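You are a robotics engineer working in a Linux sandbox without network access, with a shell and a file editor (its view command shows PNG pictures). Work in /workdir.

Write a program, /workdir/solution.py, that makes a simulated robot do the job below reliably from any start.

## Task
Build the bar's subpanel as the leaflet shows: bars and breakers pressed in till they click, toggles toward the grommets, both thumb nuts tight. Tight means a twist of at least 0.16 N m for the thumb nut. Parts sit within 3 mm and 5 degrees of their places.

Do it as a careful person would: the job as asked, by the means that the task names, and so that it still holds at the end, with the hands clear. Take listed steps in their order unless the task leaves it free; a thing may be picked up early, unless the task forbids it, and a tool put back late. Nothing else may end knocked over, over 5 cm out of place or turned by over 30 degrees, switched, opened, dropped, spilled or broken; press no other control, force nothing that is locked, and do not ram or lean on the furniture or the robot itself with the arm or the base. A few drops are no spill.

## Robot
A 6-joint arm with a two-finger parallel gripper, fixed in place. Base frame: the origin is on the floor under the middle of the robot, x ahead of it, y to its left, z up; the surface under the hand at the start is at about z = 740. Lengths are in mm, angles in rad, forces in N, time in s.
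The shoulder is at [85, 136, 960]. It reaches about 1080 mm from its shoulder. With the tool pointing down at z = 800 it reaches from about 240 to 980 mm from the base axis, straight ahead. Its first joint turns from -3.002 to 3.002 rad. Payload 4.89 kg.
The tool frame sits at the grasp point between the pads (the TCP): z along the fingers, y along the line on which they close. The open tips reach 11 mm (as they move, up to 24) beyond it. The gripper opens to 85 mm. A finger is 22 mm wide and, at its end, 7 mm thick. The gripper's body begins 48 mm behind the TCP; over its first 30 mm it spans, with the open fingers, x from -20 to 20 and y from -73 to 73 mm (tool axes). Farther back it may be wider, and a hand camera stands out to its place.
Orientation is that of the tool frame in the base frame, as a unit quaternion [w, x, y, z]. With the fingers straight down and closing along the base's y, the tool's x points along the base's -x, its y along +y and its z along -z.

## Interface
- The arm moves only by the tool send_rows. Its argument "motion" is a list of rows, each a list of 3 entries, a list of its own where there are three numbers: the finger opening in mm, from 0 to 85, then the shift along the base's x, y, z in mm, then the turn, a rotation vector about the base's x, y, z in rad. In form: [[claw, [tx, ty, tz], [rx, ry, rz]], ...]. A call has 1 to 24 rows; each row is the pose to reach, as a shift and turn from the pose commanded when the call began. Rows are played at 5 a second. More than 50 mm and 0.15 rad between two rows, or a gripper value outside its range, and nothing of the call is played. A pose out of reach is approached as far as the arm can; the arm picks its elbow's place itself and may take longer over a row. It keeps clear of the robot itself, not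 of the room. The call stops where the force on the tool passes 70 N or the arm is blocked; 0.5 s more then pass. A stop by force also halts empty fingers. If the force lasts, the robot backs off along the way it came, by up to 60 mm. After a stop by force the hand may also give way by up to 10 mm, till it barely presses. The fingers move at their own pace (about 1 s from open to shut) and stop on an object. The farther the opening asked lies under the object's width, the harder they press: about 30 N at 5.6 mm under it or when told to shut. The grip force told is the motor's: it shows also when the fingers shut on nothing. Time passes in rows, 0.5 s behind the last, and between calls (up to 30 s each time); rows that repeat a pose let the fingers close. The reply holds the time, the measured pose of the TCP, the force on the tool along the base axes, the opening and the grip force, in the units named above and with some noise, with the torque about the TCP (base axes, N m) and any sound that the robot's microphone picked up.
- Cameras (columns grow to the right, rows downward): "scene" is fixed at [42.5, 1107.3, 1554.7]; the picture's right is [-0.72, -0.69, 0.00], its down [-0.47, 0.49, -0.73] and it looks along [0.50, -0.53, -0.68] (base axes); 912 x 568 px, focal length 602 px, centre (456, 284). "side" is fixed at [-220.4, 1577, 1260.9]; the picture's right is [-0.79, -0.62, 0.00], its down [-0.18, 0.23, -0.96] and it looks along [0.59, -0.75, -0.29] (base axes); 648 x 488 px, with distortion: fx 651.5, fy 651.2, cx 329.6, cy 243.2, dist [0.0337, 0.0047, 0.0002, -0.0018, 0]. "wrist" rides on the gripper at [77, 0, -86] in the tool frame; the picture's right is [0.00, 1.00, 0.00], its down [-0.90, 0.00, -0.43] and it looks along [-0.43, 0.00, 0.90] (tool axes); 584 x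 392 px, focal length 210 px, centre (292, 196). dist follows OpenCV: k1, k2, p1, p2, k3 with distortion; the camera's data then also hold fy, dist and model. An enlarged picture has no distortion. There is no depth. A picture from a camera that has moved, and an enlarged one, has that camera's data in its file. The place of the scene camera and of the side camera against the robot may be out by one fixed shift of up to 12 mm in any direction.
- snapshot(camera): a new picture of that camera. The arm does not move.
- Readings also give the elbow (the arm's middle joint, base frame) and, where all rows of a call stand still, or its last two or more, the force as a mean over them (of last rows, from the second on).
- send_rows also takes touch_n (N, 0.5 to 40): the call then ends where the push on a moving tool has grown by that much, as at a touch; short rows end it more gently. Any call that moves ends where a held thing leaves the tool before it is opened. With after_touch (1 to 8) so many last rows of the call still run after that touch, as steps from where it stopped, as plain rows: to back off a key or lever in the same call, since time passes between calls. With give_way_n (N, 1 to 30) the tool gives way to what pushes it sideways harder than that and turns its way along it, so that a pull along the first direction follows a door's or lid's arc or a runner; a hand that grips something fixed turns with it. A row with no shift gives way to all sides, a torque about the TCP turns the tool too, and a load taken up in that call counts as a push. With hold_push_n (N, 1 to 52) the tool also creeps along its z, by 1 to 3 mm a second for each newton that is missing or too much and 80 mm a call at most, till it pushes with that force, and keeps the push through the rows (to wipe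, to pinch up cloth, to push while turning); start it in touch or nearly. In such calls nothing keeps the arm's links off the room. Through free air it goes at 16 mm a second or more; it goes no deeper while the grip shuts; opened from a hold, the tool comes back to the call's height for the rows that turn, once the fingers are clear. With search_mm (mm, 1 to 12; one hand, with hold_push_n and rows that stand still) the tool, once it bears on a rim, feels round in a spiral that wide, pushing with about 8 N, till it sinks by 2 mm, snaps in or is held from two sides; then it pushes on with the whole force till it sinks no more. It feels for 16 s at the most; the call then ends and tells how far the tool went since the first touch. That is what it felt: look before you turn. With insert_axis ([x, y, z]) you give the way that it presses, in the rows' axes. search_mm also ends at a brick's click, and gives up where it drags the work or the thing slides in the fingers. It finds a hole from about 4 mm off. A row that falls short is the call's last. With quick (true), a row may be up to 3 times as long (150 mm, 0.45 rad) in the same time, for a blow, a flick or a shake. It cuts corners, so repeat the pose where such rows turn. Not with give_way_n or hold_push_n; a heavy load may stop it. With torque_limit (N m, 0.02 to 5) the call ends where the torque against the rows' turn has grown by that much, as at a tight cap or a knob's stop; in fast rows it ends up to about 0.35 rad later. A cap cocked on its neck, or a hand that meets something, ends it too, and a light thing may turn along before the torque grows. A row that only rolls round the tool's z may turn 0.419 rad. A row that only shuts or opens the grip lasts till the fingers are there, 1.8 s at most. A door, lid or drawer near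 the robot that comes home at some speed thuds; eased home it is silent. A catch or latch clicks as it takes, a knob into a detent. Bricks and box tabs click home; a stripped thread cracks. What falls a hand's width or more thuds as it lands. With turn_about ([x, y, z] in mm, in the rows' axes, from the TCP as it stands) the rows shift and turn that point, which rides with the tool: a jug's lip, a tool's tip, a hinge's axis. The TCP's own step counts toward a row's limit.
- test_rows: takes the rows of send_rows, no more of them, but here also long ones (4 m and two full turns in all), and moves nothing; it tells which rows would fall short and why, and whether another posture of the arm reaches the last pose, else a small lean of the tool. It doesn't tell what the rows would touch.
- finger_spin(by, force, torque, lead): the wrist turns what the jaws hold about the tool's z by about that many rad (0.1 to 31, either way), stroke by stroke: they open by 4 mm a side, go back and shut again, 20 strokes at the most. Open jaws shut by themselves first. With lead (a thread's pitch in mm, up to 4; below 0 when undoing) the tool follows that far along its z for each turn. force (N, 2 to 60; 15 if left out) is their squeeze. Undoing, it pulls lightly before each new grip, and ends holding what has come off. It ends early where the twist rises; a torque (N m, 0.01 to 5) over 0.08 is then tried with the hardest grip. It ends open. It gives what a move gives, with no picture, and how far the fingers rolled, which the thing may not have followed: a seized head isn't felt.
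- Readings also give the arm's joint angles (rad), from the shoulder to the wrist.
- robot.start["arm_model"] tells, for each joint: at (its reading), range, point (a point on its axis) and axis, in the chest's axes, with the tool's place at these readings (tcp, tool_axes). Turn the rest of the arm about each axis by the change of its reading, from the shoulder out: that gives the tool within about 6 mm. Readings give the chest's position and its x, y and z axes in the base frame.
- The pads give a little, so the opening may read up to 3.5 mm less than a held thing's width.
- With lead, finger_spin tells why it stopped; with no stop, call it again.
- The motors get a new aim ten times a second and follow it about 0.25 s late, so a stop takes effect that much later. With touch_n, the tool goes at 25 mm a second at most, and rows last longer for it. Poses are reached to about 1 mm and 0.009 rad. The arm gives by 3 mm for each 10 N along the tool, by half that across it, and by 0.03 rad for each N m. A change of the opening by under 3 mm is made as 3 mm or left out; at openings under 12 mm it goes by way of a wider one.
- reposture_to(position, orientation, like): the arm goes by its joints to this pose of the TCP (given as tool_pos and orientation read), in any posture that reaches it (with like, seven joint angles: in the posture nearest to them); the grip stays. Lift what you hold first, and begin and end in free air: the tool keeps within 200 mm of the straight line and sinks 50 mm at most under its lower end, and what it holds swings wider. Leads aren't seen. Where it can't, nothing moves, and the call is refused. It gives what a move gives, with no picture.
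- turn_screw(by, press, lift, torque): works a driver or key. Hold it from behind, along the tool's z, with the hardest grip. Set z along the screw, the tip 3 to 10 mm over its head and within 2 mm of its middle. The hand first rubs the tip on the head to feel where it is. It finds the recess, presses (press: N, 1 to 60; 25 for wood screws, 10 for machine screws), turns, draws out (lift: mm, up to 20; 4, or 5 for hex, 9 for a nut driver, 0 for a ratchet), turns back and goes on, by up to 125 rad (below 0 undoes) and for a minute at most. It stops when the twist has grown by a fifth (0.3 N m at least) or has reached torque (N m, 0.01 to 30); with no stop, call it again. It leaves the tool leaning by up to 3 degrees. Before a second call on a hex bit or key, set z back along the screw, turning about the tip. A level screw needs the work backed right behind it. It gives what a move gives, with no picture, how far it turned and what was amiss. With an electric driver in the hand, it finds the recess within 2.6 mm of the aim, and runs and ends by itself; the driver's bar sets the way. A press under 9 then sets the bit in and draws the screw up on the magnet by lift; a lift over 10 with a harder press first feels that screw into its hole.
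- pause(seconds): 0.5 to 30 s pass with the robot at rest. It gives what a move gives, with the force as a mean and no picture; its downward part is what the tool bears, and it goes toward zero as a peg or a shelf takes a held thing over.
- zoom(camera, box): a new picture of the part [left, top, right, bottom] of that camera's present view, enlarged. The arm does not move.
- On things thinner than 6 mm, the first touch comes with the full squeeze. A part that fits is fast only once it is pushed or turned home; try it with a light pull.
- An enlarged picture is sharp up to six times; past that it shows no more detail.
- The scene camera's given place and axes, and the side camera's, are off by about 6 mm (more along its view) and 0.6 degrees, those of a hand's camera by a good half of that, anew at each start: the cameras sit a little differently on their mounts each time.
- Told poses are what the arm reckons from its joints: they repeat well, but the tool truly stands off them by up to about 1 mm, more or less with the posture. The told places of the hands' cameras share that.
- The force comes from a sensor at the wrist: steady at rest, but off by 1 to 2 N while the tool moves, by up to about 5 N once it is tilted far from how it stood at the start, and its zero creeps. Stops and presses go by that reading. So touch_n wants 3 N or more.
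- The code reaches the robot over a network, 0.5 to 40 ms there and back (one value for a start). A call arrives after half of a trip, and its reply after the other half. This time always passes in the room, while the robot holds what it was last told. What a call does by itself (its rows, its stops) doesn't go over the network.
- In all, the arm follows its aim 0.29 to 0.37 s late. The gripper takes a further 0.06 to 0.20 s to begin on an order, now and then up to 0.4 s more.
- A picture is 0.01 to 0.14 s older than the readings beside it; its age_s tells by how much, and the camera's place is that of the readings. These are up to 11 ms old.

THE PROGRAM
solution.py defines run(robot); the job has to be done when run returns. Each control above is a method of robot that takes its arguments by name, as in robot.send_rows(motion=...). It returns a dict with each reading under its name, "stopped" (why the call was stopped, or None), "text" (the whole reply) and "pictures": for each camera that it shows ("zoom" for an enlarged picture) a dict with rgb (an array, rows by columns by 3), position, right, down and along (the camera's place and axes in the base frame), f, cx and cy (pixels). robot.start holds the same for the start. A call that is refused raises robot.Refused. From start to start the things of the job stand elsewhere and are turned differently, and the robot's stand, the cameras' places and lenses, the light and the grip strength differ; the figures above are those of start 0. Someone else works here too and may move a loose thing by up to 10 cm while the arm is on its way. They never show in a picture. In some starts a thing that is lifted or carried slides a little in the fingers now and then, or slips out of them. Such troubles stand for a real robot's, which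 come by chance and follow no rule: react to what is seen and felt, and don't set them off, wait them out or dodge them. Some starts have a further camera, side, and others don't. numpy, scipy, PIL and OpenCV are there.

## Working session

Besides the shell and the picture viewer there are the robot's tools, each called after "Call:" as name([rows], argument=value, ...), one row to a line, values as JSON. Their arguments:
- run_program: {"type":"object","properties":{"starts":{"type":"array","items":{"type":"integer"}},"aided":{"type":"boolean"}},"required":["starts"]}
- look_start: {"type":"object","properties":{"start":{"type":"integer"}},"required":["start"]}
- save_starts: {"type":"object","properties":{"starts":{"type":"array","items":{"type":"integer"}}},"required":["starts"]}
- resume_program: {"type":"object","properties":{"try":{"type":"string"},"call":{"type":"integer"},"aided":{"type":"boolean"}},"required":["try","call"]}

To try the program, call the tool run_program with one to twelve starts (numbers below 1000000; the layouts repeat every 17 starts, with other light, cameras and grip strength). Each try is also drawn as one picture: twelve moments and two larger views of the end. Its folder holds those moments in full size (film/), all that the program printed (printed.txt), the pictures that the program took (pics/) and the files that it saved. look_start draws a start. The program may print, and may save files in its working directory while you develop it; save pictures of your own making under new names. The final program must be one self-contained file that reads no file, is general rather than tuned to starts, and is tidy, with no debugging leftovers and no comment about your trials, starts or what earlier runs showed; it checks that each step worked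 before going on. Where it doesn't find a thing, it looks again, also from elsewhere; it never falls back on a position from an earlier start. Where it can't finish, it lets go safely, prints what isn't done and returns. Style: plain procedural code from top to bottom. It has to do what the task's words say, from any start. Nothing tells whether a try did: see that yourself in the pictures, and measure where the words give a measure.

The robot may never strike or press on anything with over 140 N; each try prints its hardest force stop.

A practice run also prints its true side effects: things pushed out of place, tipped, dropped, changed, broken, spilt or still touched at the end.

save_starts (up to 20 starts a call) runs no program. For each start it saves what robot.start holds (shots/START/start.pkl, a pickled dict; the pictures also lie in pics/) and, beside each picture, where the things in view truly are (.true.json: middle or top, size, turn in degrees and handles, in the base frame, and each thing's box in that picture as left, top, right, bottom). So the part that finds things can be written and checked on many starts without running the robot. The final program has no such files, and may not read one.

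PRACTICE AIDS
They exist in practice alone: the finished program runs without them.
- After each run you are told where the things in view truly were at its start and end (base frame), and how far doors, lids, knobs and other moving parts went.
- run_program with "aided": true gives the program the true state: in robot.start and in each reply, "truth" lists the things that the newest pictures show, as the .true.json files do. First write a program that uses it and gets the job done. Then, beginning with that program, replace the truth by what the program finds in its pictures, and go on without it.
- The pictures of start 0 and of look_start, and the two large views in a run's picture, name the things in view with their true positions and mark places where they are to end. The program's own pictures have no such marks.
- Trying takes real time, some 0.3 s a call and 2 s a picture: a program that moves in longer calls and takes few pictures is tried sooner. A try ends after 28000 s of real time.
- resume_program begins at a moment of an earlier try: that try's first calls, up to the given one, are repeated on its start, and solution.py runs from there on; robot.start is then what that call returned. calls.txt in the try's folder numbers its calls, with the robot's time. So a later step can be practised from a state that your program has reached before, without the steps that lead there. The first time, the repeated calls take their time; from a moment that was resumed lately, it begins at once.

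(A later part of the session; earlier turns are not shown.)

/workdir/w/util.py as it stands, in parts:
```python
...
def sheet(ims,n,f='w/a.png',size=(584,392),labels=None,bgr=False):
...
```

```bash
cd /workdir && cat src/k_plan.py src/l_hands.py src/m_fit.py; cat w/dbg.py w/exp.py w/dev.py w/t8.py
```

```text
# ---------------------------------------------------------------- choosing how to take a part and where to put it

SAFE_HEIGHT = 74  # no loose part stands higher


def open_gap(width):
    return min(85.0, width + (6 if S.cramped else 11))


def pad_choices(grip, z, floors):
    """Places of the finger tips for fingers that point along z, with how well they hold, best first."""
    axis, (i, j) = grip["axis"], [k for k in range(3) if k != grip["axis"]]
    x = np.cross(np.eye(3)[axis], z)
    face = np.zeros((81, 3))
    face[:, [i, j]] = square(4, 1)[:, :2] / 4.5 * grip["half"][[i, j]]
    offsets = square(np.hypot(*grip["half"][[i, j]]) + 3, 1.5)
    tips = offsets[:, :1] * z + offsets[:, 1:2] * x
    for up, level in floors:
        tips = tips[(tips + grip["centre"]) @ up - 11 * abs(x @ up) >= level]
    behind, aside = (tips @ z)[:, None] - face @ z, (tips @ x)[:, None] - face @ x
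    touch = (behind > 0) & (behind < 30) & (np.abs(aside) < 11)
    area = 4 * grip["half"][i] * grip["half"][j]
    share = np.minimum(1, touch.mean(1) * area / min(area, 330))
    lever = np.linalg.norm(touch @ face / (touch.sum(1, keepdims=True) + 1e-9), axis=1)
    merit = np.sqrt(share) - lever / 80 - np.abs(tips @ x) / 150 - np.abs(tips @ z) / 400
    order = []
    for k in np.argsort(-merit):
        if share[k] > 0.22 and len(order) < 40 and np.linalg.norm(tips[order] - tips[k], axis=1).min(initial=9) > 2.5 * S.cramped:
            order.append(k)
    return grip["centre"] + tips[order], merit[order]


def grasps_of(name, ups, fitting):
    """The kind's grasps that work with each of these directions of the part up: (grip, tool in the part's frame, merit)."""
    kind = KINDS[name]
    key = (fitting, S.cramped, *np.round(np.ravel(ups) * 30).astype(int))
    if key in kind["grasps"]:
        return kind["grasps"][key]
    own, found = boxes_of(kind["solids"], frame()), []
    bottoms = [-resting(kind["solids"], np.array([up, up, up]))[2, 3] for up in ups]
    for grip in kind["grips"]:
        if (fitting and not grip["fits"]) or max(abs(up[grip["axis"]]) for up in ups) > 0.15:
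            continue
        floors = [(ups[0], bottoms[0] + 1.4), (ups[1], bottoms[1] + (-1.8 if name == "bar" and not fitting else 2))]
        floors += [(UP, grip["floor"])] if grip["floor"] else []
        closing = np.eye(3)[grip["axis"]]
        for angle in np.arange(0, 360, 7.5):
            z = rot("xyz"[grip["axis"]], angle) @ np.roll(closing, 1)
            lean = max(np.degrees(np.arccos(np.clip(-z @ up, -1, 1))) for up in ups)
            if lean > (31 if fitting else 69):
                continue
            tips, merits = pad_choices(grip, z, floors)
            for y in (closing, -closing) if len(tips) else ():
                R = np.column_stack([np.cross(y, z), y, z])
                tools = np.array([frame(R, tip - z * tip_reach(grip["width"])) for tip in tips])
                free = least_gaps(tools, hand_boxes(grip["width"] + 2.4), own, 1)
                for lift in [0 * UP] + [up * height for up in ups for height in (12, 30)]:
                    free = np.minimum(free, least_gaps(frame(None, lift) @ tools, hand_boxes(open_gap(grip["width"])), own, 1))
                chosen = []
                for k in np.flatnonzero(free > 0.75):
                    if len(chosen) < (12 if S.cramped else 2) and np.linalg.norm(tips[chosen] - tips[k], axis=1).min(initial=9) > 4:
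                        chosen.append(k)
                found += [(grip, tools[k], merits[k] + grip["liking"] - lean / (40 if fitting else 150)) for k in chosen]
    if kind["alike"] > 2 and min(abs(up[2]) for up in ups) > 0.99:
        found = [(grip, frame(rot("z", a)) @ tool, merit) for grip, tool, merit in found for a in range(0, 180, 30)]
    kind["grasps"][key] = found
    return found


def room_for(tools, widths, world, lifts=(0, 14, 32, 60)):
    """The hand's clearance on its way down to each of the tool poses; far below zero for those out of reach."""
    room = np.where(reachable(tools, 2), 15.0, -99.0)
    for width in np.unique(widths):
        for lift in lifts:
            live = np.flatnonzero((widths == width) & (room > 0))
            if len(live):
                poses = pulled_in(frame(None, lift * UP) @ tools[live])
                room[live] = np.minimum(room[live], np.where(reachable(poses), clearance(poses, width, world), -99))
    return room


def ease(tools, room, least):
    """A merit for tool poses with this much room: clear of things, and not at the end of the arm's ranges."""
    joints, beyond, _ = solve_arm(tools)
    slack = np.minimum(joints - S.limits[:, 0], S.limits[:, 1] - joints)[:, [0, 3, 4, 5]].min(1)
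    merit = np.sqrt(np.clip(room, 0, 12) / 12) + np.minimum(slack, 0.4) / 2 + np.minimum(-beyond, 20) / 100
    return np.where(room >= least, merit + S.chance.uniform(0, S.variety + 1e-6, len(room)), -np.inf)


def pick_choices(thing, pose, up, fitting, world):
    """The grasps with which the thing can be taken at this pose and turned that way up, best first."""
    grasps = grasps_of(thing["kind"], [pose[2, :3], up], fitting)
    if not grasps:
        return []
    tools = pose @ np.array([g[1] for g in grasps])
    room = room_for(tools, np.array([open_gap(g[0]["width"]) for g in grasps]), world)
    merits = ease(tools, room, 1.2 if S.cramped else 3) + [g[2] for g in grasps]
    return [dict(thing=thing, grasp=grasps[k][1], width=grasps[k][0]["width"], merit=merits[k])
            for k in np.argsort(-merits) if merits[k] > -np.inf]


def plan_fitting(thing, pose, place, world):
    """The best way to take the upright thing at this pose to its place in the enclosure."""
    kind = KINDS[thing["kind"]]
    picks = pick_choices(thing, pose, UP, True, world)[:60] if pose[2, 2] > 0.99 else []
    moves = [dict(pick, place=frame(rot("z", a), place)) for pick in picks for a in np.arange(kind["alike"]) * 360 / kind["alike"]]
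    if not moves:
        return None
    tools = S.box["pose"] @ np.array([m["place"] @ m["grasp"] for m in moves])
    room = room_for(tools, np.array([min(85, m["width"] + 6) for m in moves]), world)
    room[~reachable(frame(None, kind["hover"] * UP) @ tools, 3)] = -99
    merits = ease(tools, room, 0.5) + [m["merit"] for m in moves]
    return moves[merits.argmax()] if merits.max() > -np.inf else None


def free_spots(thing, world, shunned=None):
    """A few spots on the bench with much room round them, well within reach."""
    points = ground_grid(S.box["pose"][:3, 3], 700, 12).reshape(-1, 3)
    points = points[[cv2.pointPolygonTest(S.free_bench, p[:2].tolist(), True) > 8 for p in points]]
    room = point_gaps(points + 8 * UP, world).min(1) - (0.75 if thing["kind"] != "cover" else 0.85) * KINDS[thing["kind"]]["radius"]
    radius = np.linalg.norm((points - S.base)[:, :2], axis=1)
    merit = np.minimum(room, 60) - np.maximum(radius - 720, 0) / 5 - np.maximum(450 - radius, 0) / 5
    merit[room < 8] = -np.inf
    if shunned is not None:
        merit[np.linalg.norm((points - shunned)[:, :2], axis=1) < 150] = -np.inf
    spots = []
    while len(spots) < 6 and merit.max() > -np.inf:
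        spots.append(points[merit.argmax()])
        merit[np.linalg.norm(points - spots[-1], axis=1) < 45] = -np.inf
    return spots


def plan_settings(thing, pose, rest, world, shunned=None):
    """Ways to take the thing at this pose and set it down on the bench in this rest, best first."""
    picks = pick_choices(thing, pose, rest[2, :3], False, world)
    picks = picks[:4] + picks[4::1 + len(picks) // 8]
    spots = free_spots(thing, world, shunned) if picks else []
    moves = [dict(pick, down=frame(rot("z", a), spot) @ rest) for pick in picks for spot in spots for a in range(0, 360, 20)]
    if not moves:
        return []
    tools = np.array([m["down"] @ m["grasp"] for m in moves])
    room = room_for(tools, np.array([open_gap(m["width"]) for m in moves]), world, (0, 25))
    around = least_gaps(np.array([m["down"] for m in moves]), boxes_of(KINDS[thing["kind"]]["solids"], frame()), world, 40)
    merits = ease(tools, np.minimum(room, around - 4), 3 if S.cramped else 5) + [m["merit"] for m in moves] + around / 100
    return [moves[k] for k in np.argsort(-merits) if merits[k] > -np.inf]


def rests_from(thing, pose):
    """The ways in which the thing may be set down: upright, or as it lies, or on a side."""
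    kind = KINDS[thing["kind"]]
    rests = [resting(kind["solids"], np.eye(3)), resting(kind["solids"], pose[:3, :3])]
    rests += [rest @ frame(rot("z", a)) for rest in kind["usual"] for a in (0, 180)[:kind["alike"]]]
    return [r for k, r in enumerate(rests) if all(r[2, :3] @ earlier[2, :3] < 0.98 for earlier in rests[:k])]


def plan_moves(thing, pose, place, world, stops):
    """The first move of a way to the thing's place with so many stops on the bench; None if there is none."""
    if stops == 0:
        return plan_fitting(thing, pose, place, world)
    for rest in rests_from(thing, pose)[:1 if stops == 1 else None]:
        moves = plan_settings(thing, pose, rest, world)
        for move in moves[:3] + moves[3::1 + len(moves) // 8]:
            if plan_moves(thing, move["down"], place, world, stops - 1):
                return move
    return None


def plan_clearing(thing, place):
    """A move that takes a loose neighbour out of the thing's way; None if that would not help."""
    loose = [t for t in others(thing) if not t["placed"] and t["kind"] != "cover"]
    loose = sorted(loose, key=lambda t: np.linalg.norm(middle_of(t) - middle_of(thing)))[:4]
    for group in [[t] for t in loose] + [loose[:count] for count in range(2, len(loose) + 1)]:
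        if any(plan_moves(thing, thing["pose"], place, obstacles(thing, *group), stops) for stops in range(3)):
            for neighbour in group:
                for rest in rests_from(neighbour, neighbour["pose"])[1::-1]:
                    moves = plan_settings(neighbour, neighbour["pose"], rest, obstacles(neighbour), middle_of(thing))
                    if moves:
                        return moves[0]
    return None


def plan(candidates, place):
    """The next move toward getting one of these parts to its place; narrow grasps come last."""
    for S.cramped in (False, True):
        for stops in range(3):
            for thing in candidates:
                move = plan_moves(thing, thing["pose"], place, obstacles(thing), stops)
                if move:
                    return move
        for thing in candidates:
            move = plan_clearing(thing, place)
            if move:
                return move
    raise Trouble("there is no room to take the " + candidates[0]["kind"])
# ---------------------------------------------------------------- taking parts and setting them down


def hover_over(T, gap, load=NO_BOXES):
    """The pose over T at which the hand and its load pass above every loose part."""
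    return raised(T, max(30, S.bench + SAFE_HEIGHT - lowest(placed(np.vstack([hand_boxes(gap), load]), T)).min()))


def feel_down(T, force, step):
    """Goes straight toward T till the push has grown by force; tells whether it met something."""
    count = min(24, rows_needed(S.tool, T, step))
    return bool(send(line(S.tool, T, count), touch_n=force)["stopped"])


def set_gap(gap):
    return send([S.tool], gap)


def holds():
    return abs(S.reply["finger_gap"] - S.held["width"] + 1) < 3.5 and S.reply["finger_force"] > 5


def measure_held():
    """Fits the held part in a picture, and so learns how it sits between the fingers."""
    thing = S.held
    kind = KINDS[thing["kind"]]
    if not holds():
        raise Trouble("the " + thing["kind"] + " slipped out of the fingers")
    view = look(apply(S.tool @ thing["in hand"], kind["middle"]), min(kind["radius"] + 12, 110))
    best = (0, None)
    for x, z, turn in [(0, 0, 0)] + [(x, z, turn) for x in (0, -6, 6) for z in (0, 6) for turn in (0, -12, 12)][1:]:
        start = S.tool @ frame(rot("y", turn), [x, 0, z]) @ thing["in hand"]
        T, quality, _ = fit([view], thing["kind"], start, [4, 2.5, 1.5, 0.9, 0.7], (5, 1.5, 5, 1, 10, 1), axes=S.tool[:3, :3])
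        best = max(best, (quality, T), key=lambda f: f[0])
        if best[0] > 0.6:
            break
    say("held", best[0], step_of(thing["in hand"], inv(S.tool) @ best[1], S.tool[:3, :3] * 0 + np.eye(3), kind["middle"]))  #D
    shot(view, (thing["kind"], best[1]))  #D
    if best[0] < 0.3:
        raise Trouble("the " + thing["kind"] + " does not sit well in the fingers")
    thing["in hand"] = inv(S.tool) @ best[1]


def take(move):
    """Checks from just above that the part is where it should be, grips it and lifts it."""
    thing, width = move["thing"], move["width"]
    kind, gap = KINDS[thing["kind"]], open_gap(width)
    travel(hover_over(thing["pose"] @ move["grasp"], gap), gap)
    view = look(middle_of(thing), kind["radius"] + 22)
    T, quality = refine([view], thing["kind"], thing["pose"], blockers_of(thing), height=0.6)
    say("take", thing["kind"], width, quality, step_of(thing["pose"], T, np.eye(3), kind["middle"]))  #D
    shot(view, (thing["kind"], T))  #D
    if quality < LIKELY:
        thing["doubtful"] = True
        raise Trouble("the " + thing["kind"] + " is not where it was")
    thing["pose"], target = T, T @ move["grasp"]
    if room_for(target[None], np.array([gap]), obstacles(thing))[0] < 0.3:
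        raise Trouble("the " + thing["kind"] + " has less room than it seemed")
    thing["doubtful"] = True
    above = hover_over(target, gap)
    slide(above)
    if feel_down(target, 6, 5) and np.linalg.norm(S.tool[:3, 3] - target[:3, 3]) > 3:
        slide(above)
        raise Trouble("the fingers met something beside the " + thing["kind"])
    settle(target, 0.6)
    set_gap(width - 7)
    thing.update({"in hand": inv(S.tool) @ T, "width": width})
    S.held = thing
    say("shut", S.reply["finger_gap"], S.reply["finger_force"], S.force)  #D
    if not holds():
        S.held = None
        set_gap(gap)
        slide(above)
        raise Trouble("the fingers missed the " + thing["kind"])
    slide(raised(S.tool, 10), 5)
    slide(hover_over(target, width, load_boxes()), 15)
    say("up", S.reply["finger_gap"], S.force)  #D


def release(gap):
    """Opens the fingers and leaves the part where it is."""
    thing, S.held = S.held, None
    thing["pose"] = S.tool @ thing["in hand"]
    set_gap(gap)


def set_down(move):
    """Stands the held part on the bench at the planned pose and draws the hand away."""
    thing, width = move["thing"], move["width"]
    travel(hover_over(move["down"] @ inv(thing["in hand"]), width, load_boxes()))
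    measure_held()
    target = move["down"] @ inv(thing["in hand"])
    target = shifted(target, max(0, S.bench - lowest(placed(hand_boxes(width), target)).min()) * UP)
    if room_for(target[None], np.array([open_gap(width)]), obstacles(thing))[0] < 0:
        raise Trouble("the " + thing["kind"] + " has shifted too far in the fingers")
    slide(hover_over(target, width, load_boxes()))
    met = feel_down(shifted(target, 4 * UP), 6, 5) or feel_down(shifted(target, -3 * UP), 3, 0.7)
    say("down", met, S.tool[2, 3] - target[2, 3], S.force, S.reply["finger_gap"])  #D
    if not holds() or S.tool[2, 3] > target[2, 3] + 7:
        slide(hover_over(target, width, load_boxes()))
        raise Trouble("the " + thing["kind"] + " could not be set down")
    release(open_gap(width))
    thing.update(pose=move["down"], doubtful=False)
    slide(raised(S.tool, 12), 6)
    slide(hover_over(target, S.gap), 20)
# ---------------------------------------------------------------- putting parts in their places


def measure_box(view):
    """The enclosure's pose as the hand's camera sees it from here; the arm's reckoning differs a little with its posture."""
    held = placed(load_boxes(), S.tool)
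    blockers = np.vstack([blockers_of(S.box, S.held), grown(held, 1)])
    T, quality, visible = fit([view], "enclosure", S.box["pose"], [3, 2, 1.2, 0.8], (3, 3, 0.6, 0.1, 0.1, 0.4), blockers)
    say("box", quality, visible, step_of(S.box["pose"], T, S.box["pose"][:3, :3], np.zeros(3)))  #D
    shot(view, ("enclosure", T))  #D
    return T if quality > 0.4 and visible > 0.1 else S.box["pose"]


def aim(move):
    """The tool pose at which the held part, as it now sits in the fingers, is at its place."""
    measure_held()
    box = measure_box(look(apply(S.box["pose"], move["place"][:3, 3]), 85))
    return box @ move["place"] @ inv(S.held["in hand"])


def bring_over(move):
    """Brings the held part to just over its place, and gives the tool pose at which it is home."""
    kind = KINDS[move["thing"]["kind"]]
    travel(shifted(S.box["pose"] @ move["place"] @ inv(S.held["in hand"]), kind["hover"] * UP))
    home = aim(move)
    slide(shifted(home, kind["hover"] * UP))
    if feel_down(shifted(home, kind["entry"] * UP), 6, 5):
        raise Trouble("the " + move["thing"]["kind"] + " met something over its place")
    home = aim(move)
    settle(shifted(home, kind["entry"] * UP), 0.25)
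    return home
import pickle, time
T0 = time.time()


def say(*words):
    def short(w):
        if isinstance(w, (np.ndarray, list, tuple)): return "(" + " ".join(short(x) for x in w) + ")"
        return f"{w:.2f}".rstrip("0").rstrip(".") if isinstance(w, (float, np.floating)) else str(w)
    with open("log.txt", "a") as f: print(f"{S.reply['t']:.0f}s", *map(short, words), file=f)


def step_of(A, B, axes, middle):
    return np.round(np.concatenate([axes.T @ (apply(B, middle) - apply(A, middle)), np.degrees(axes.T @ turn_of(B[:3, :3] @ A[:3, :3].T))]), 1)


SHOTS = [0]


def shot(view, *fits):
    im = view["rgb"].copy()
    for name, T in fits:
        if T is None: continue
        sc = view["f"] / np.linalg.norm(view["pose"][:3, 3] - T[:3, 3])
        P = seen_edges(KINDS[name]["solids"], apply(inv(T), view["pose"][:3, 3]), T[2, :3], 7 / sc)[0]
        for u in project(view, apply(T, P)):
            if abs(u).max() < 5000: cv2.circle(im, tuple(np.round(u * 16).astype(int).tolist()), 10, (0, 255, 0), -1, cv2.LINE_AA, 4)
    SHOTS[0] += 1
    cv2.imwrite(f"s{SHOTS[0]:03d}_{S.reply['t']:.0f}.jpg", im[..., ::-1])


def save_state(name="state.pkl"):
    pickle.dump(dict(things=S.things, boards=S.boards, clutter=S.clutter, hull=S.free_bench, err=S.camera_error, gap=S.gap), open(name, "wb"))
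def trace(tag, home):
    r = S.reply
    say(tag, "dz", S.tool[2, 3] - home[2, 3], "dxy", S.tool[:2, 3] - home[:2, 3], "F", S.force, "gap", r["finger_gap"], r["stopped"], "|", [l for l in r["text"].split("\n") if not any(l.startswith(k) for k in ("t:", "tool_pos", "orientation", "ft_force", "moment", "finger_", "joint", "elbow", "chest", "mean"))])


def run(robot):
    begin(robot)
    survey()
    save_state()
    for name, place in STEPS:
        while True:
            cand = [t for t in S.things if t["kind"] == name and not t["placed"]][:1 if name == "bar" else 2]
            move = plan(cand, place)
            take(move)
            if "down" in move:
                set_down(move)
                continue
            home = bring_over(move)
            met = feel_down(shifted(home, -1 * UP), 5, 1)
            trace("feel", home)
            if name == "thumb nut":
                save_state("nut.pkl")
                shot(look(apply(S.box["pose"], place), 50))
                for k in range(3):
                    note(S.robot.finger_spin(by=12.0, force=15, torque=0.22, lead=1.0))
                    trace("spin", home)
                    shot(look(apply(S.box["pose"], place), 50))
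                S.gap = 34
            else:
                for f in (10, 20, 30):
                    if "click" in S.reply["text"]: break
                    send([S.tool] * 5, hold_push_n=f)
                    trace(f"push {f}", home)
                send([shifted(S.tool, max(0, S.force[2] - 3) * 0.3 * UP)] * 2)
                trace("eased", home)
            thing = S.held
            release(move["width"] + 6)
            thing.update(pose=S.box["pose"] @ move["place"], placed=True)
            slide(raised(S.tool, 12), 6)
            slide(raised(S.tool, 45), 20)
            view = look(apply(S.box["pose"], place), 70)
            box = measure_box(view)
            T, q, vis = fit([view], name, box @ move["place"], [4, 2.5, 1.5, 1], (3, 3, 6, 3, 3, 3), blockers_of(thing))
            say("CHECK", name, q, vis, step_of(box @ move["place"], T, box[:3, :3], np.zeros(3)))
            shot(view, (name, T))
            break
import sys,glob,json,time,pickle,re,os
sys.path.insert(0,'/workdir/w')
from util import *
for f in sorted(glob.glob('/workdir/src/*.py')): exec(compile(open(f).read(),f,'exec'))
np.set_printoptions(precision=2,suppress=True,linewidth=160)
def mkview(c):
    tone=cv2.GaussianBlur(np.sqrt(c['rgb'].astype(np.float32)/255+.02),(0,0),.8)
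    R=np.stack([c['right'],c['down'],c['along']],1);u,s,vt=np.linalg.svd(R)
    T=frame(u@vt,c['position'])
    return dict(pose=T,told=T,f=c['f'],centre=np.array([c['cx'],c['cy']])-.5,tone=tone,rgb=c['rgb'],hand=NO_BOXES)
def draw(v,name,T,col=(0,255,0),im=None,step=None):
    im=v['rgb'].copy() if im is None else im
    sc=v['f']/np.linalg.norm(v['pose'][:3,3]-T[:3,3])
    P=seen_edges(KINDS[name]['solids'],apply(inv(T),v['pose'][:3,3]),T[2,:3],step or 4/sc)[0]
    for u in project(v,apply(T,P)):
        if abs(u).max()<5000: cv2.circle(im,tuple(np.round(u*16).astype(int).tolist()),6,col,-1,cv2.LINE_AA,4)
    return im
def truth(i):
    T={}
    for f in glob.glob(f'/workdir/shots/{i%17}/pics/*.true.json'):
        for t in json.load(open(f))['things']: T[(t['name'],tuple(t['centre']))]=t
    return list(T.values())
def mk(v,err): return dict(v,pose=nudged(v['told'],err),tone=cv2.GaussianBlur(np.sqrt(v['rgb'].astype(np.float32)/255+.02),(0,0),.8))
def load(L,pat='00[89]'):
    f=sorted(glob.glob(f'/workdir/runs/{pat}_start{L+17}/survey.pkl'))[-1]
    d=pickle.load(open(f,'rb'))
    for k in('cal','tiles','wide'): d[k]=[mk(v,d['err']) for v in d[k]]
    st=pickle.load(open(f'/workdir/shots/{L}/start.pkl','rb'));measure_arm(st)
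    S.bench=d['T'][2,3];S.camera_error=d['err'];S.things=[];S.held=None;S.gap=85.;S.clutter=NO_BOXES
    return d
def load2(f):
    d=pickle.load(open(f,'rb'));L=int(re.findall(r'start(\d+)',f)[-1])%17
    st=pickle.load(open(f'/workdir/shots/{L}/start.pkl','rb'));measure_arm(st)
    if 'groups' in d: d['groups']=[[mk(v,d['err']) for v in g] for g in d['groups']]
    S.things=d['things'];S.box=S.things[0];S.bench=S.box['pose'][2,3];S.boards=d['boards'];S.clutter=d['clutter'];S.free_bench=d['hull'];S.camera_error=d['err'];S.held=None;S.gap=85.
    S.lens=mkview(st['pictures']['wrist']);note(st);S.mount=inv(S.tool)@S.lens['pose']
    return d
CORN=np.array([[a,b,c] for a in(-1,1) for b in(-1,1) for c in(-1,1)])
def topmap(extra=(),x=(-480,800),y=(-280,340),sc=.75):
    B=inv(S.box['pose']);im=np.full((int((y[1]-y[0])*sc),int((x[1]-x[0])*sc),3),255,np.uint8)
    def px(p): q=apply(B,p);return np.stack([(q[...,0]-x[0])*sc,(y[1]-q[...,1])*sc],-1).astype(np.int32)
    def put(boxes,line=None):
        for b in boxes[np.argsort(2*boxes[:,2]-lowest(boxes))]:
            c=b[:3]+(CORN*b[3:6])@b[6:].reshape(3,3).T;h=c[:,2].max()-S.bench
            col=cv2.applyColorMap(np.uint8([[np.sqrt(np.clip(h/290,0,1))*255]]),cv2.COLORMAP_TURBO)[0,0,::-1].tolist()
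            H=cv2.convexHull(px(c))
            if line: cv2.polylines(im,[H],True,line)
            else: cv2.fillConvexPoly(im,H,col)
    put(S.boards,(255,0,0));put(thing_boxes(S.things),(90,90,90));put(S.clutter)
    for e in extra: put(e,(255,0,255))
    cv2.polylines(im,[px(np.column_stack([S.free_bench[:,0],np.full(len(S.free_bench),740)]))],True,(0,160,0))
    cv2.circle(im,tuple(px(S.base).tolist()),8,(0,0,0),-1)
    return im
from dev import *
S.chance=np.random.default_rng(0);S.variety=0
for f in sys.argv[1:]:
    d=load2(f);print(f)
    if len(S.clutter)>1:
        c=S.clutter[:-1];q=apply(inv(S.box['pose']),c[:,:3]);S.clutter=np.vstack([c[(q[:,0]>380)&(abs(q[:,1]+20)<50)],S.clutter[-1:]])
    for t in S.things:
        if t['kind']=='thumb nut':
            T=t['pose'];l=unit(np.cross(UP,T[:3,2]));t['pose']=frame(np.column_stack([l,np.cross(T[:3,2],l),T[:3,2]]),T[:3,3])
    for name,place in STEPS:
        out=[];t0=time.time()
        for k in range(6):
            cand=[t for t in S.things if t['kind']==name and not t['placed']][:1 if name=='bar' else 2]
            try: m=plan(cand,place)
            except Trouble as e: out.append(str(e));cand[0].update(placed=True,pose=S.box['pose']@frame(None,place));break
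            t=m['thing'];A=t['pose']@m['grasp'];P=S.box['pose']@m['place'] if 'place' in m else m['down'];B=P@m['grasp']
            lean=lambda T:np.degrees(np.arccos(-T[2,2]))*np.sign(T[2,0]+1e-3)
            w=obstacles(t)
            out.append(f"[{'!'*S.cramped}{t['kind'][:3]} w{m['width']:.0f} {lean(A):.0f}>{lean(B):.0f} r{room_for(A[None],np.array([open_gap(m['width'])]),w)[0]:.0f},{room_for(B[None],np.array([m['width']+6]),w)[0]:.0f}"+(f" @{apply(inv(S.box['pose']),P[:3,3])[:2].round()}]" if 'down' in m else ']'))
            t['pose']=P
            if 'place' in m: t['placed']=True;break
        print('  ',' '.join(out),f'{time.time()-t0:.0f}s',flush=True)
```

```bash
cd /workdir && ls runs/011*/ && ls runs/011*/pics | wc -l && cat runs/011*/printed.txt | tail -20; sed -n 1,200p runs/011*/calls.txt | cut -c1-120 | awk 'NR>70' | head -70
```

```text
calls.txt
film
film.png
pics
printed.txt
solution.py
136
  File "solution.py", line 1639, in run
    survey()
    ~~~~~~^^
  File "solution.py", line 1240, in survey
    groups = [group for x, y in tiles for group in [look_over(apply(S.box["pose"], [x, y, 0]))] if group]
                                                    ~~~~~~~~~^^^^^^^^^^^^^^^^^^^^^^^^^^^^^^^^^
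  File "solution.py", line 1198, in look_over
    if not any(go_look(spot, distance, [outward(spot)]) for distance in (440, 520, 620)):
           ~~~^^^^^^^^^^^^^^^^^^^^^^^^^^^^^^^^^^^^^^^^^^^^^^^^^^^^^^^^^^^^^^^^^^^^^^^^^^
  File "solution.py", line 1198, in <genexpr>
    if not any(go_look(spot, distance, [outward(spot)]) for distance in (440, 520, 620)):
               ~~~~~~~^^^^^^^^^^^^^^^^^^^^^^^^^^^^^^^^^
  File "solution.py", line 938, in go_look
    follow(way)
    ~~~~~~^^^^^
  File "solution.py", line 812, in follow
    raise Trouble("the arm did not get where it was sent")
<run_path>.Trouble: the arm did not get where it was sent
71 71.6 s zoom
72 73.7 s send_rows
73 73.7 s zoom
74 73.7 s zoom
75 75.0 s send_rows
76 75.0 s zoom
77 76.2 s send_rows
78 76.2 s zoom
79 78.1 s send_rows
80 78.1 s zoom
81 78.1 s zoom
82 79.4 s send_rows
83 79.4 s zoom
84 80.7 s send_rows
85 80.7 s zoom
86 103.1 s send_rows
87 103.1 s zoom
88 105.9 s send_rows
89 105.9 s zoom
90 110.2 s send_rows
91 110.2 s zoom
92 110.2 s zoom
93 111.5 s send_rows
94 111.5 s zoom
95 112.7 s send_rows
96 112.7 s zoom
97 115.0 s send_rows
98 115.0 s zoom
99 115.0 s zoom
100 116.3 s send_rows
101 116.3 s zoom
102 117.7 s send_rows
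103 117.7 s zoom
104 119.9 s send_rows
105 120.0 s zoom
106 120.0 s zoom
107 121.2 s send_rows
108 121.2 s zoom
109 122.5 s send_rows
110 122.5 s zoom
111 125.0 s send_rows
112 125.0 s zoom
113 125.0 s zoom
114 126.2 s send_rows
115 126.2 s zoom
116 127.5 s send_rows
117 127.5 s zoom
118 128.8 s send_rows
```

```bash
cd /workdir && ls runs/011*/pics | sed -n 55,80p | tr '\n' ' '; cat w/util.py; cat runs/011*/pics/087*.json | head -50 | tr -d ' \n'; cat w/t5.py
```

```text
054_zoom.json 054_zoom.png 057_zoom.json 057_zoom.png 059_zoom.json 059_zoom.png 061_zoom.json 061_zoom.png 062_zoom.json 062_zoom.png 065_zoom.json 065_zoom.png 067_zoom.json 067_zoom.png 069_zoom.json 069_zoom.png 070_zoom.json 070_zoom.png 072_zoom.json 072_zoom.png 075_zoom.json 075_zoom.png 077_zoom.json 077_zoom.png 078_zoom.json 078_zoom.png import cv2,numpy as np,pickle
def sheet(ims,n,f='w/a.png',size=(584,392),labels=None,bgr=False):
    out=[]
    for i,im in enumerate(ims):
        im=np.ascontiguousarray(im if bgr else im[:,:,::-1]).astype(np.uint8)
        if size: im=cv2.resize(im,size,interpolation=cv2.INTER_AREA)
        cv2.putText(im,str(labels[i] if labels is not None else i),(5,20),0,.6,(0,0,255),2);out.append(im)
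    while len(out)%n: out.append(out[0]*0)
    cv2.imwrite(f,np.vstack([np.hstack(out[k:k+n]) for k in range(0,len(out),n)]))
from dev import *
NM={'cable grommet':'grommet','subpanel cover':'cover','neutral bar':'bar','ground bar':'bar'}
import dev;dev.closer_look=lambda t:None
for L in map(int,sys.argv[1:]):
    d=load(L);V=d['tiles']+d['wide'];S.lens=dict(f=d['wide'][0]['f']);S.box=dict(kind='enclosure',pose=d['T'],placed=True);S.things=[S.box];tr=[(t['name'],np.array(t['centre'])) for t in truth(L)]
    t0=time.time();W=d['wide']
    pts=np.vstack([depth_points(r,sorted(W,key=lambda v:np.linalg.norm(v['pose'][:3,3]-r['pose'][:3,3]))[1:6]) for r in W]);t1=time.time()
    S.boards=find_boards(pts);ok=find_parts(V);out=[]
    for t in S.things[1:]:
        e,n=min((np.linalg.norm(middle_of(t)-p),k) for k,p in tr if NM.get(k,k)==t['kind'])
        out.append(f"{t['kind'][:3]}{t['quality']*100:.0f}"+(f'(!{e:.0f})' if e>3 else '')+(f'{n[0]}{yellowness(V,t):.2f}' if t['kind']=='bar' else ''))
    print(L,ok,len(S.boards),' '.join(out),f'{t1-t0:.0f}+{time.time()-t1:.0f}s',flush=True);pickle.dump((S.things,S.boards,pts),open(f'w/F{L}.pkl','wb'))cat: 'runs/011*/pics/087*.json': No such file or directory
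```

```bash
cd /workdir && python3 -c "
import sys;sys.path.insert(0,'w')
from util import *
import glob
fs=sorted(glob.glob('runs/011*/pics/*.png'));print([f[-12:-9] for f in fs])
fs=[f for f in fs if 83<=int(f[-12:-9])<=94]
sheet([cv2.imread(f) for f in fs],3,labels=[f[-12:-9] for f in fs],bgr=True,size=(438,294))"; cat runs/011*/pics/090*.json | tr -d ' \n'
```

```text
['00_', '000', '00_', '003', '004', '006', '008', '011', '017', '020', '022', '023', '026', '028', '030', '031', '033', '036', '038', '039', '041', '043', '046', '047', '049', '051', '053', '054', '057', '059', '061', '062', '065', '067', '069', '070', '072', '075', '077', '078', '080', '083', '085', '086', '088', '090', '093', '094', '096', '098', '101', '103', '106', '107', '109', '111', '113', '114', '117', '119', '121', '122', '124', '127', '129', '130', '132', '134']
{"position":[421.1,527.3,1135.0],"right":[-0.8263,0.5634,-0.0012],"down":[0.4393,0.6456,0.6247],"along":[0.3527,0.5157,-0.7809],"f":210.5,"cx":292.0,"cy":196.0,"age_s":0.016}Traceback (most recent call last):
  File "<string>", line 6, in <module>
    fs=[f for f in fs if 83<=int(f[-12:-9])<=94]
                             ~~~^^^^^^^^^^^
ValueError: invalid literal for int() with base 10: '00_'
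```

View /workdir/w/a.png

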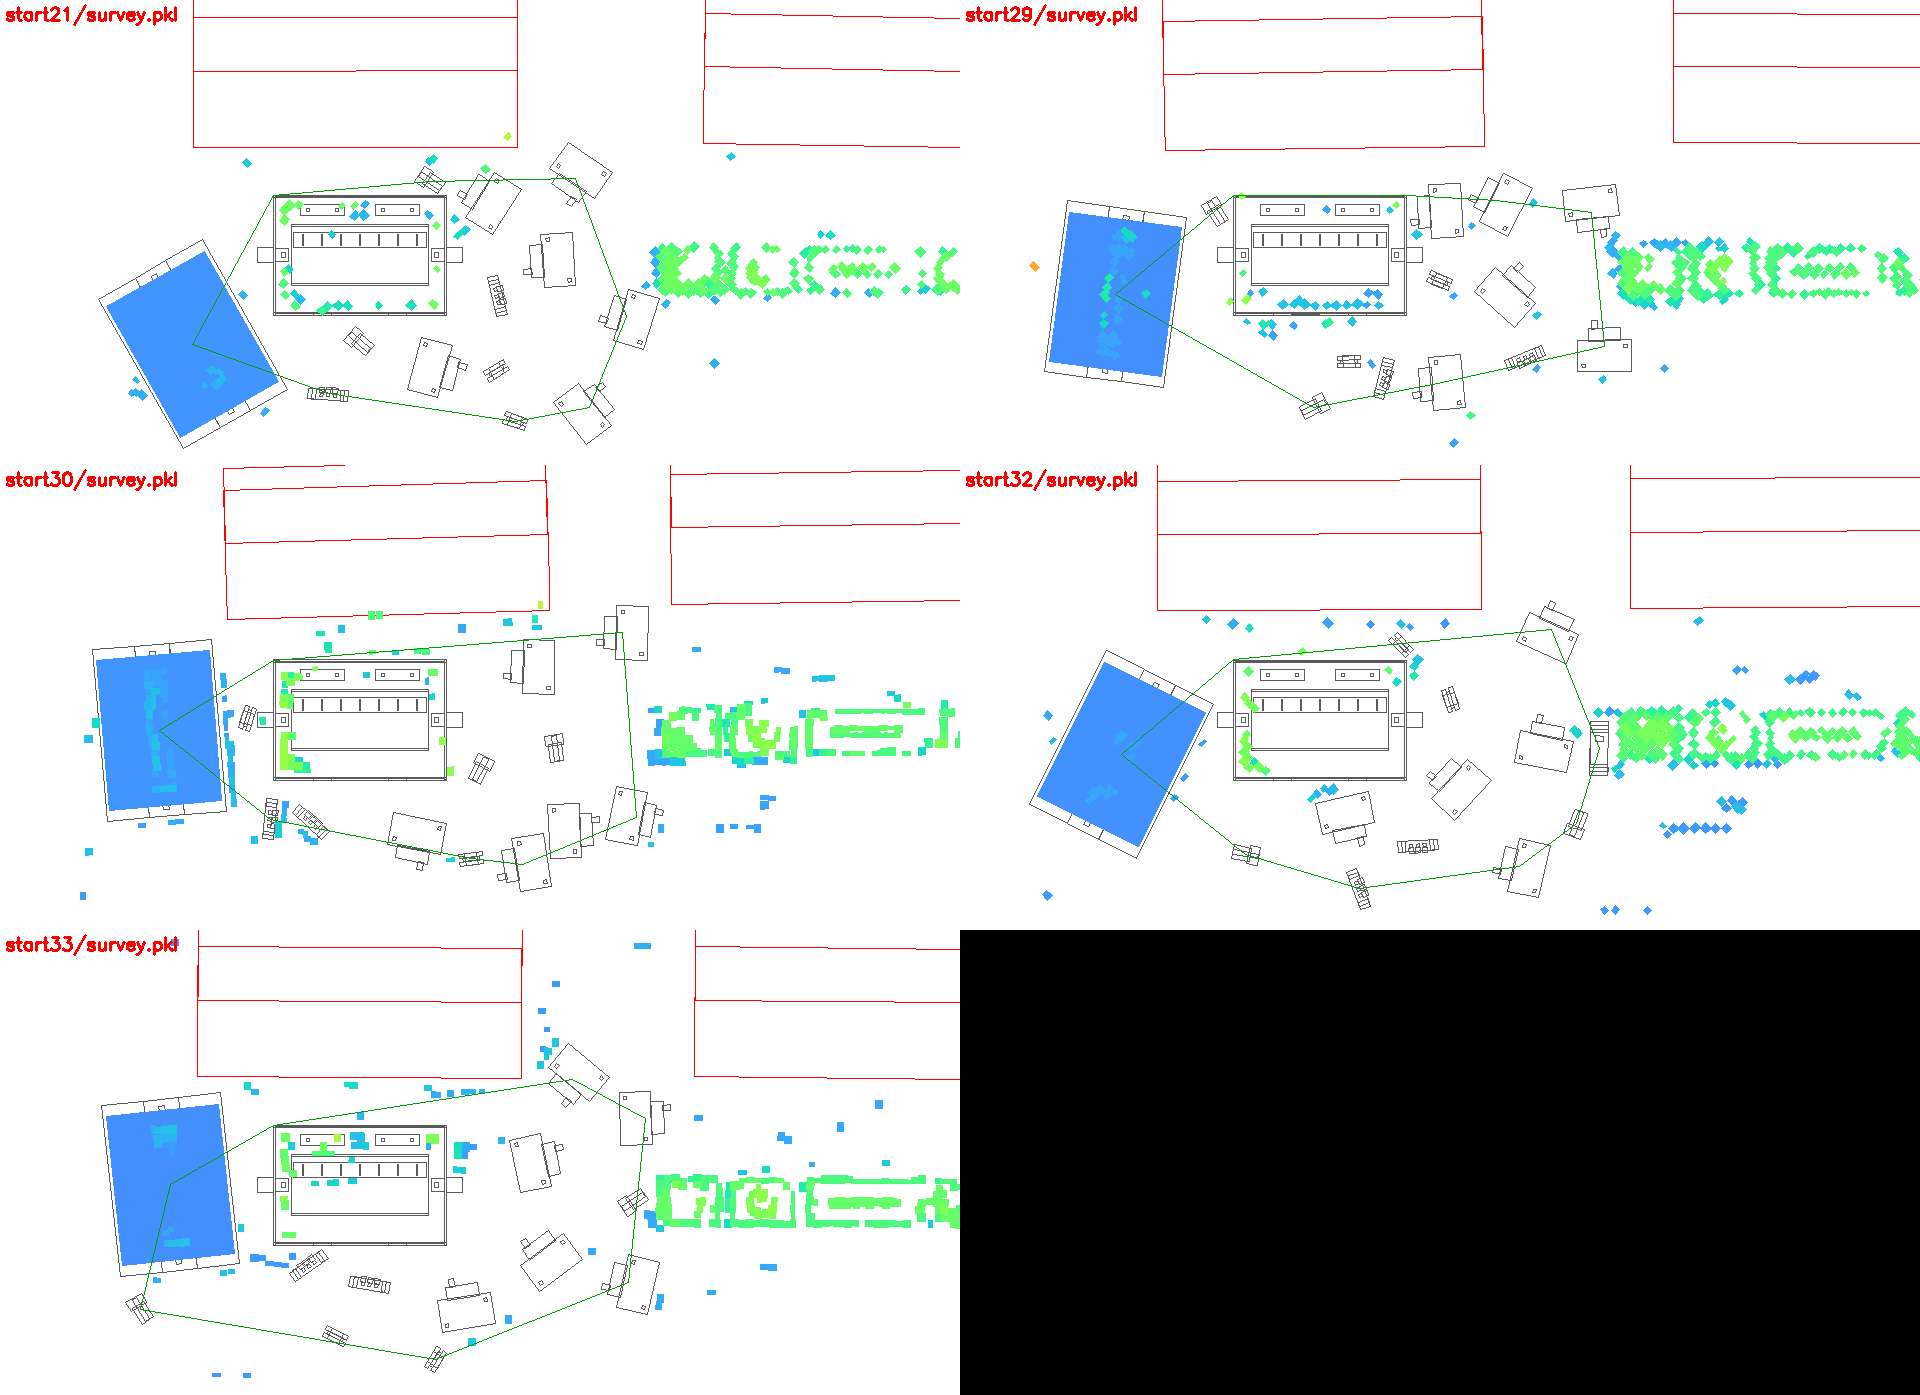

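```bash
cd /workdir && python3 -c "
import sys;sys.path.insert(0,'w')
from util import *
import glob
fs=[glob.glob('runs/011*/pics/%03d_zoom.png'%k)[0] for k in (11,22,30,38,46,53,61,69,77,85,86,88)]
sheet([cv2.imread(f) for f in fs],3,labels=[f[-12:-9] for f in fs],bgr=True,size=(438,294))"
```

```text
(no output)
```

View /workdir/w/a.png

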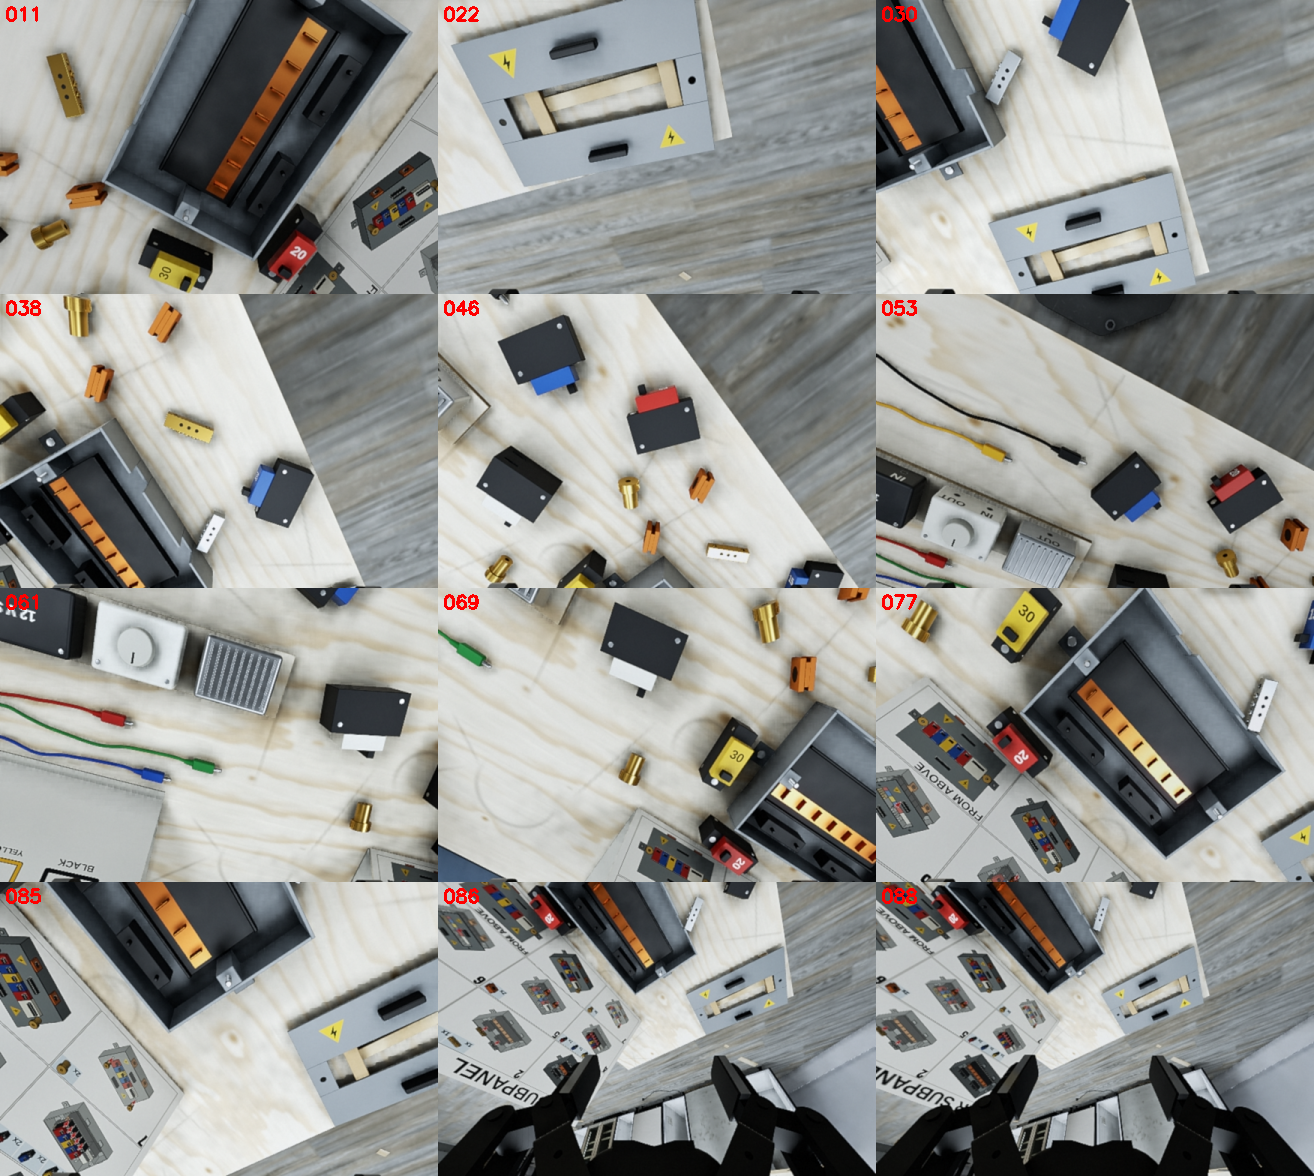

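```bash
cd /workdir && python3 -c "
import sys;sys.path.insert(0,'w')
from util import *
import glob
fs=[glob.glob('runs/011*/pics/%03d_zoom.png'%k)[0] for k in (93,94,101,103)]
sheet([cv2.imread(f) for f in fs],2,labels=[f[-12:-9] for f in fs],bgr=True,size=(438,294))"; cat w/collect.py
```

```text
def run(robot):
    import pickle,time
    t0=time.time()
    begin(robot)
    try: survey()
    except Trouble as e: print(e)
    def keep(v): return {k:v[k] for k in('told','f','rgb','centre','tool','hand')}
    pickle.dump(dict(groups=[[keep(v) for v in g] for g in S.groups],err=S.camera_error,things=S.things,boards=S.boards,clutter=S.clutter,hull=getattr(S,'free_bench',None)),open('survey.pkl','wb'))
    print(' '.join(f"{t['kind'][:3]}{t.get('quality',0)*100:.0f}" for t in S.things),len(S.boards),len(S.clutter),round(time.time()-t0))
```

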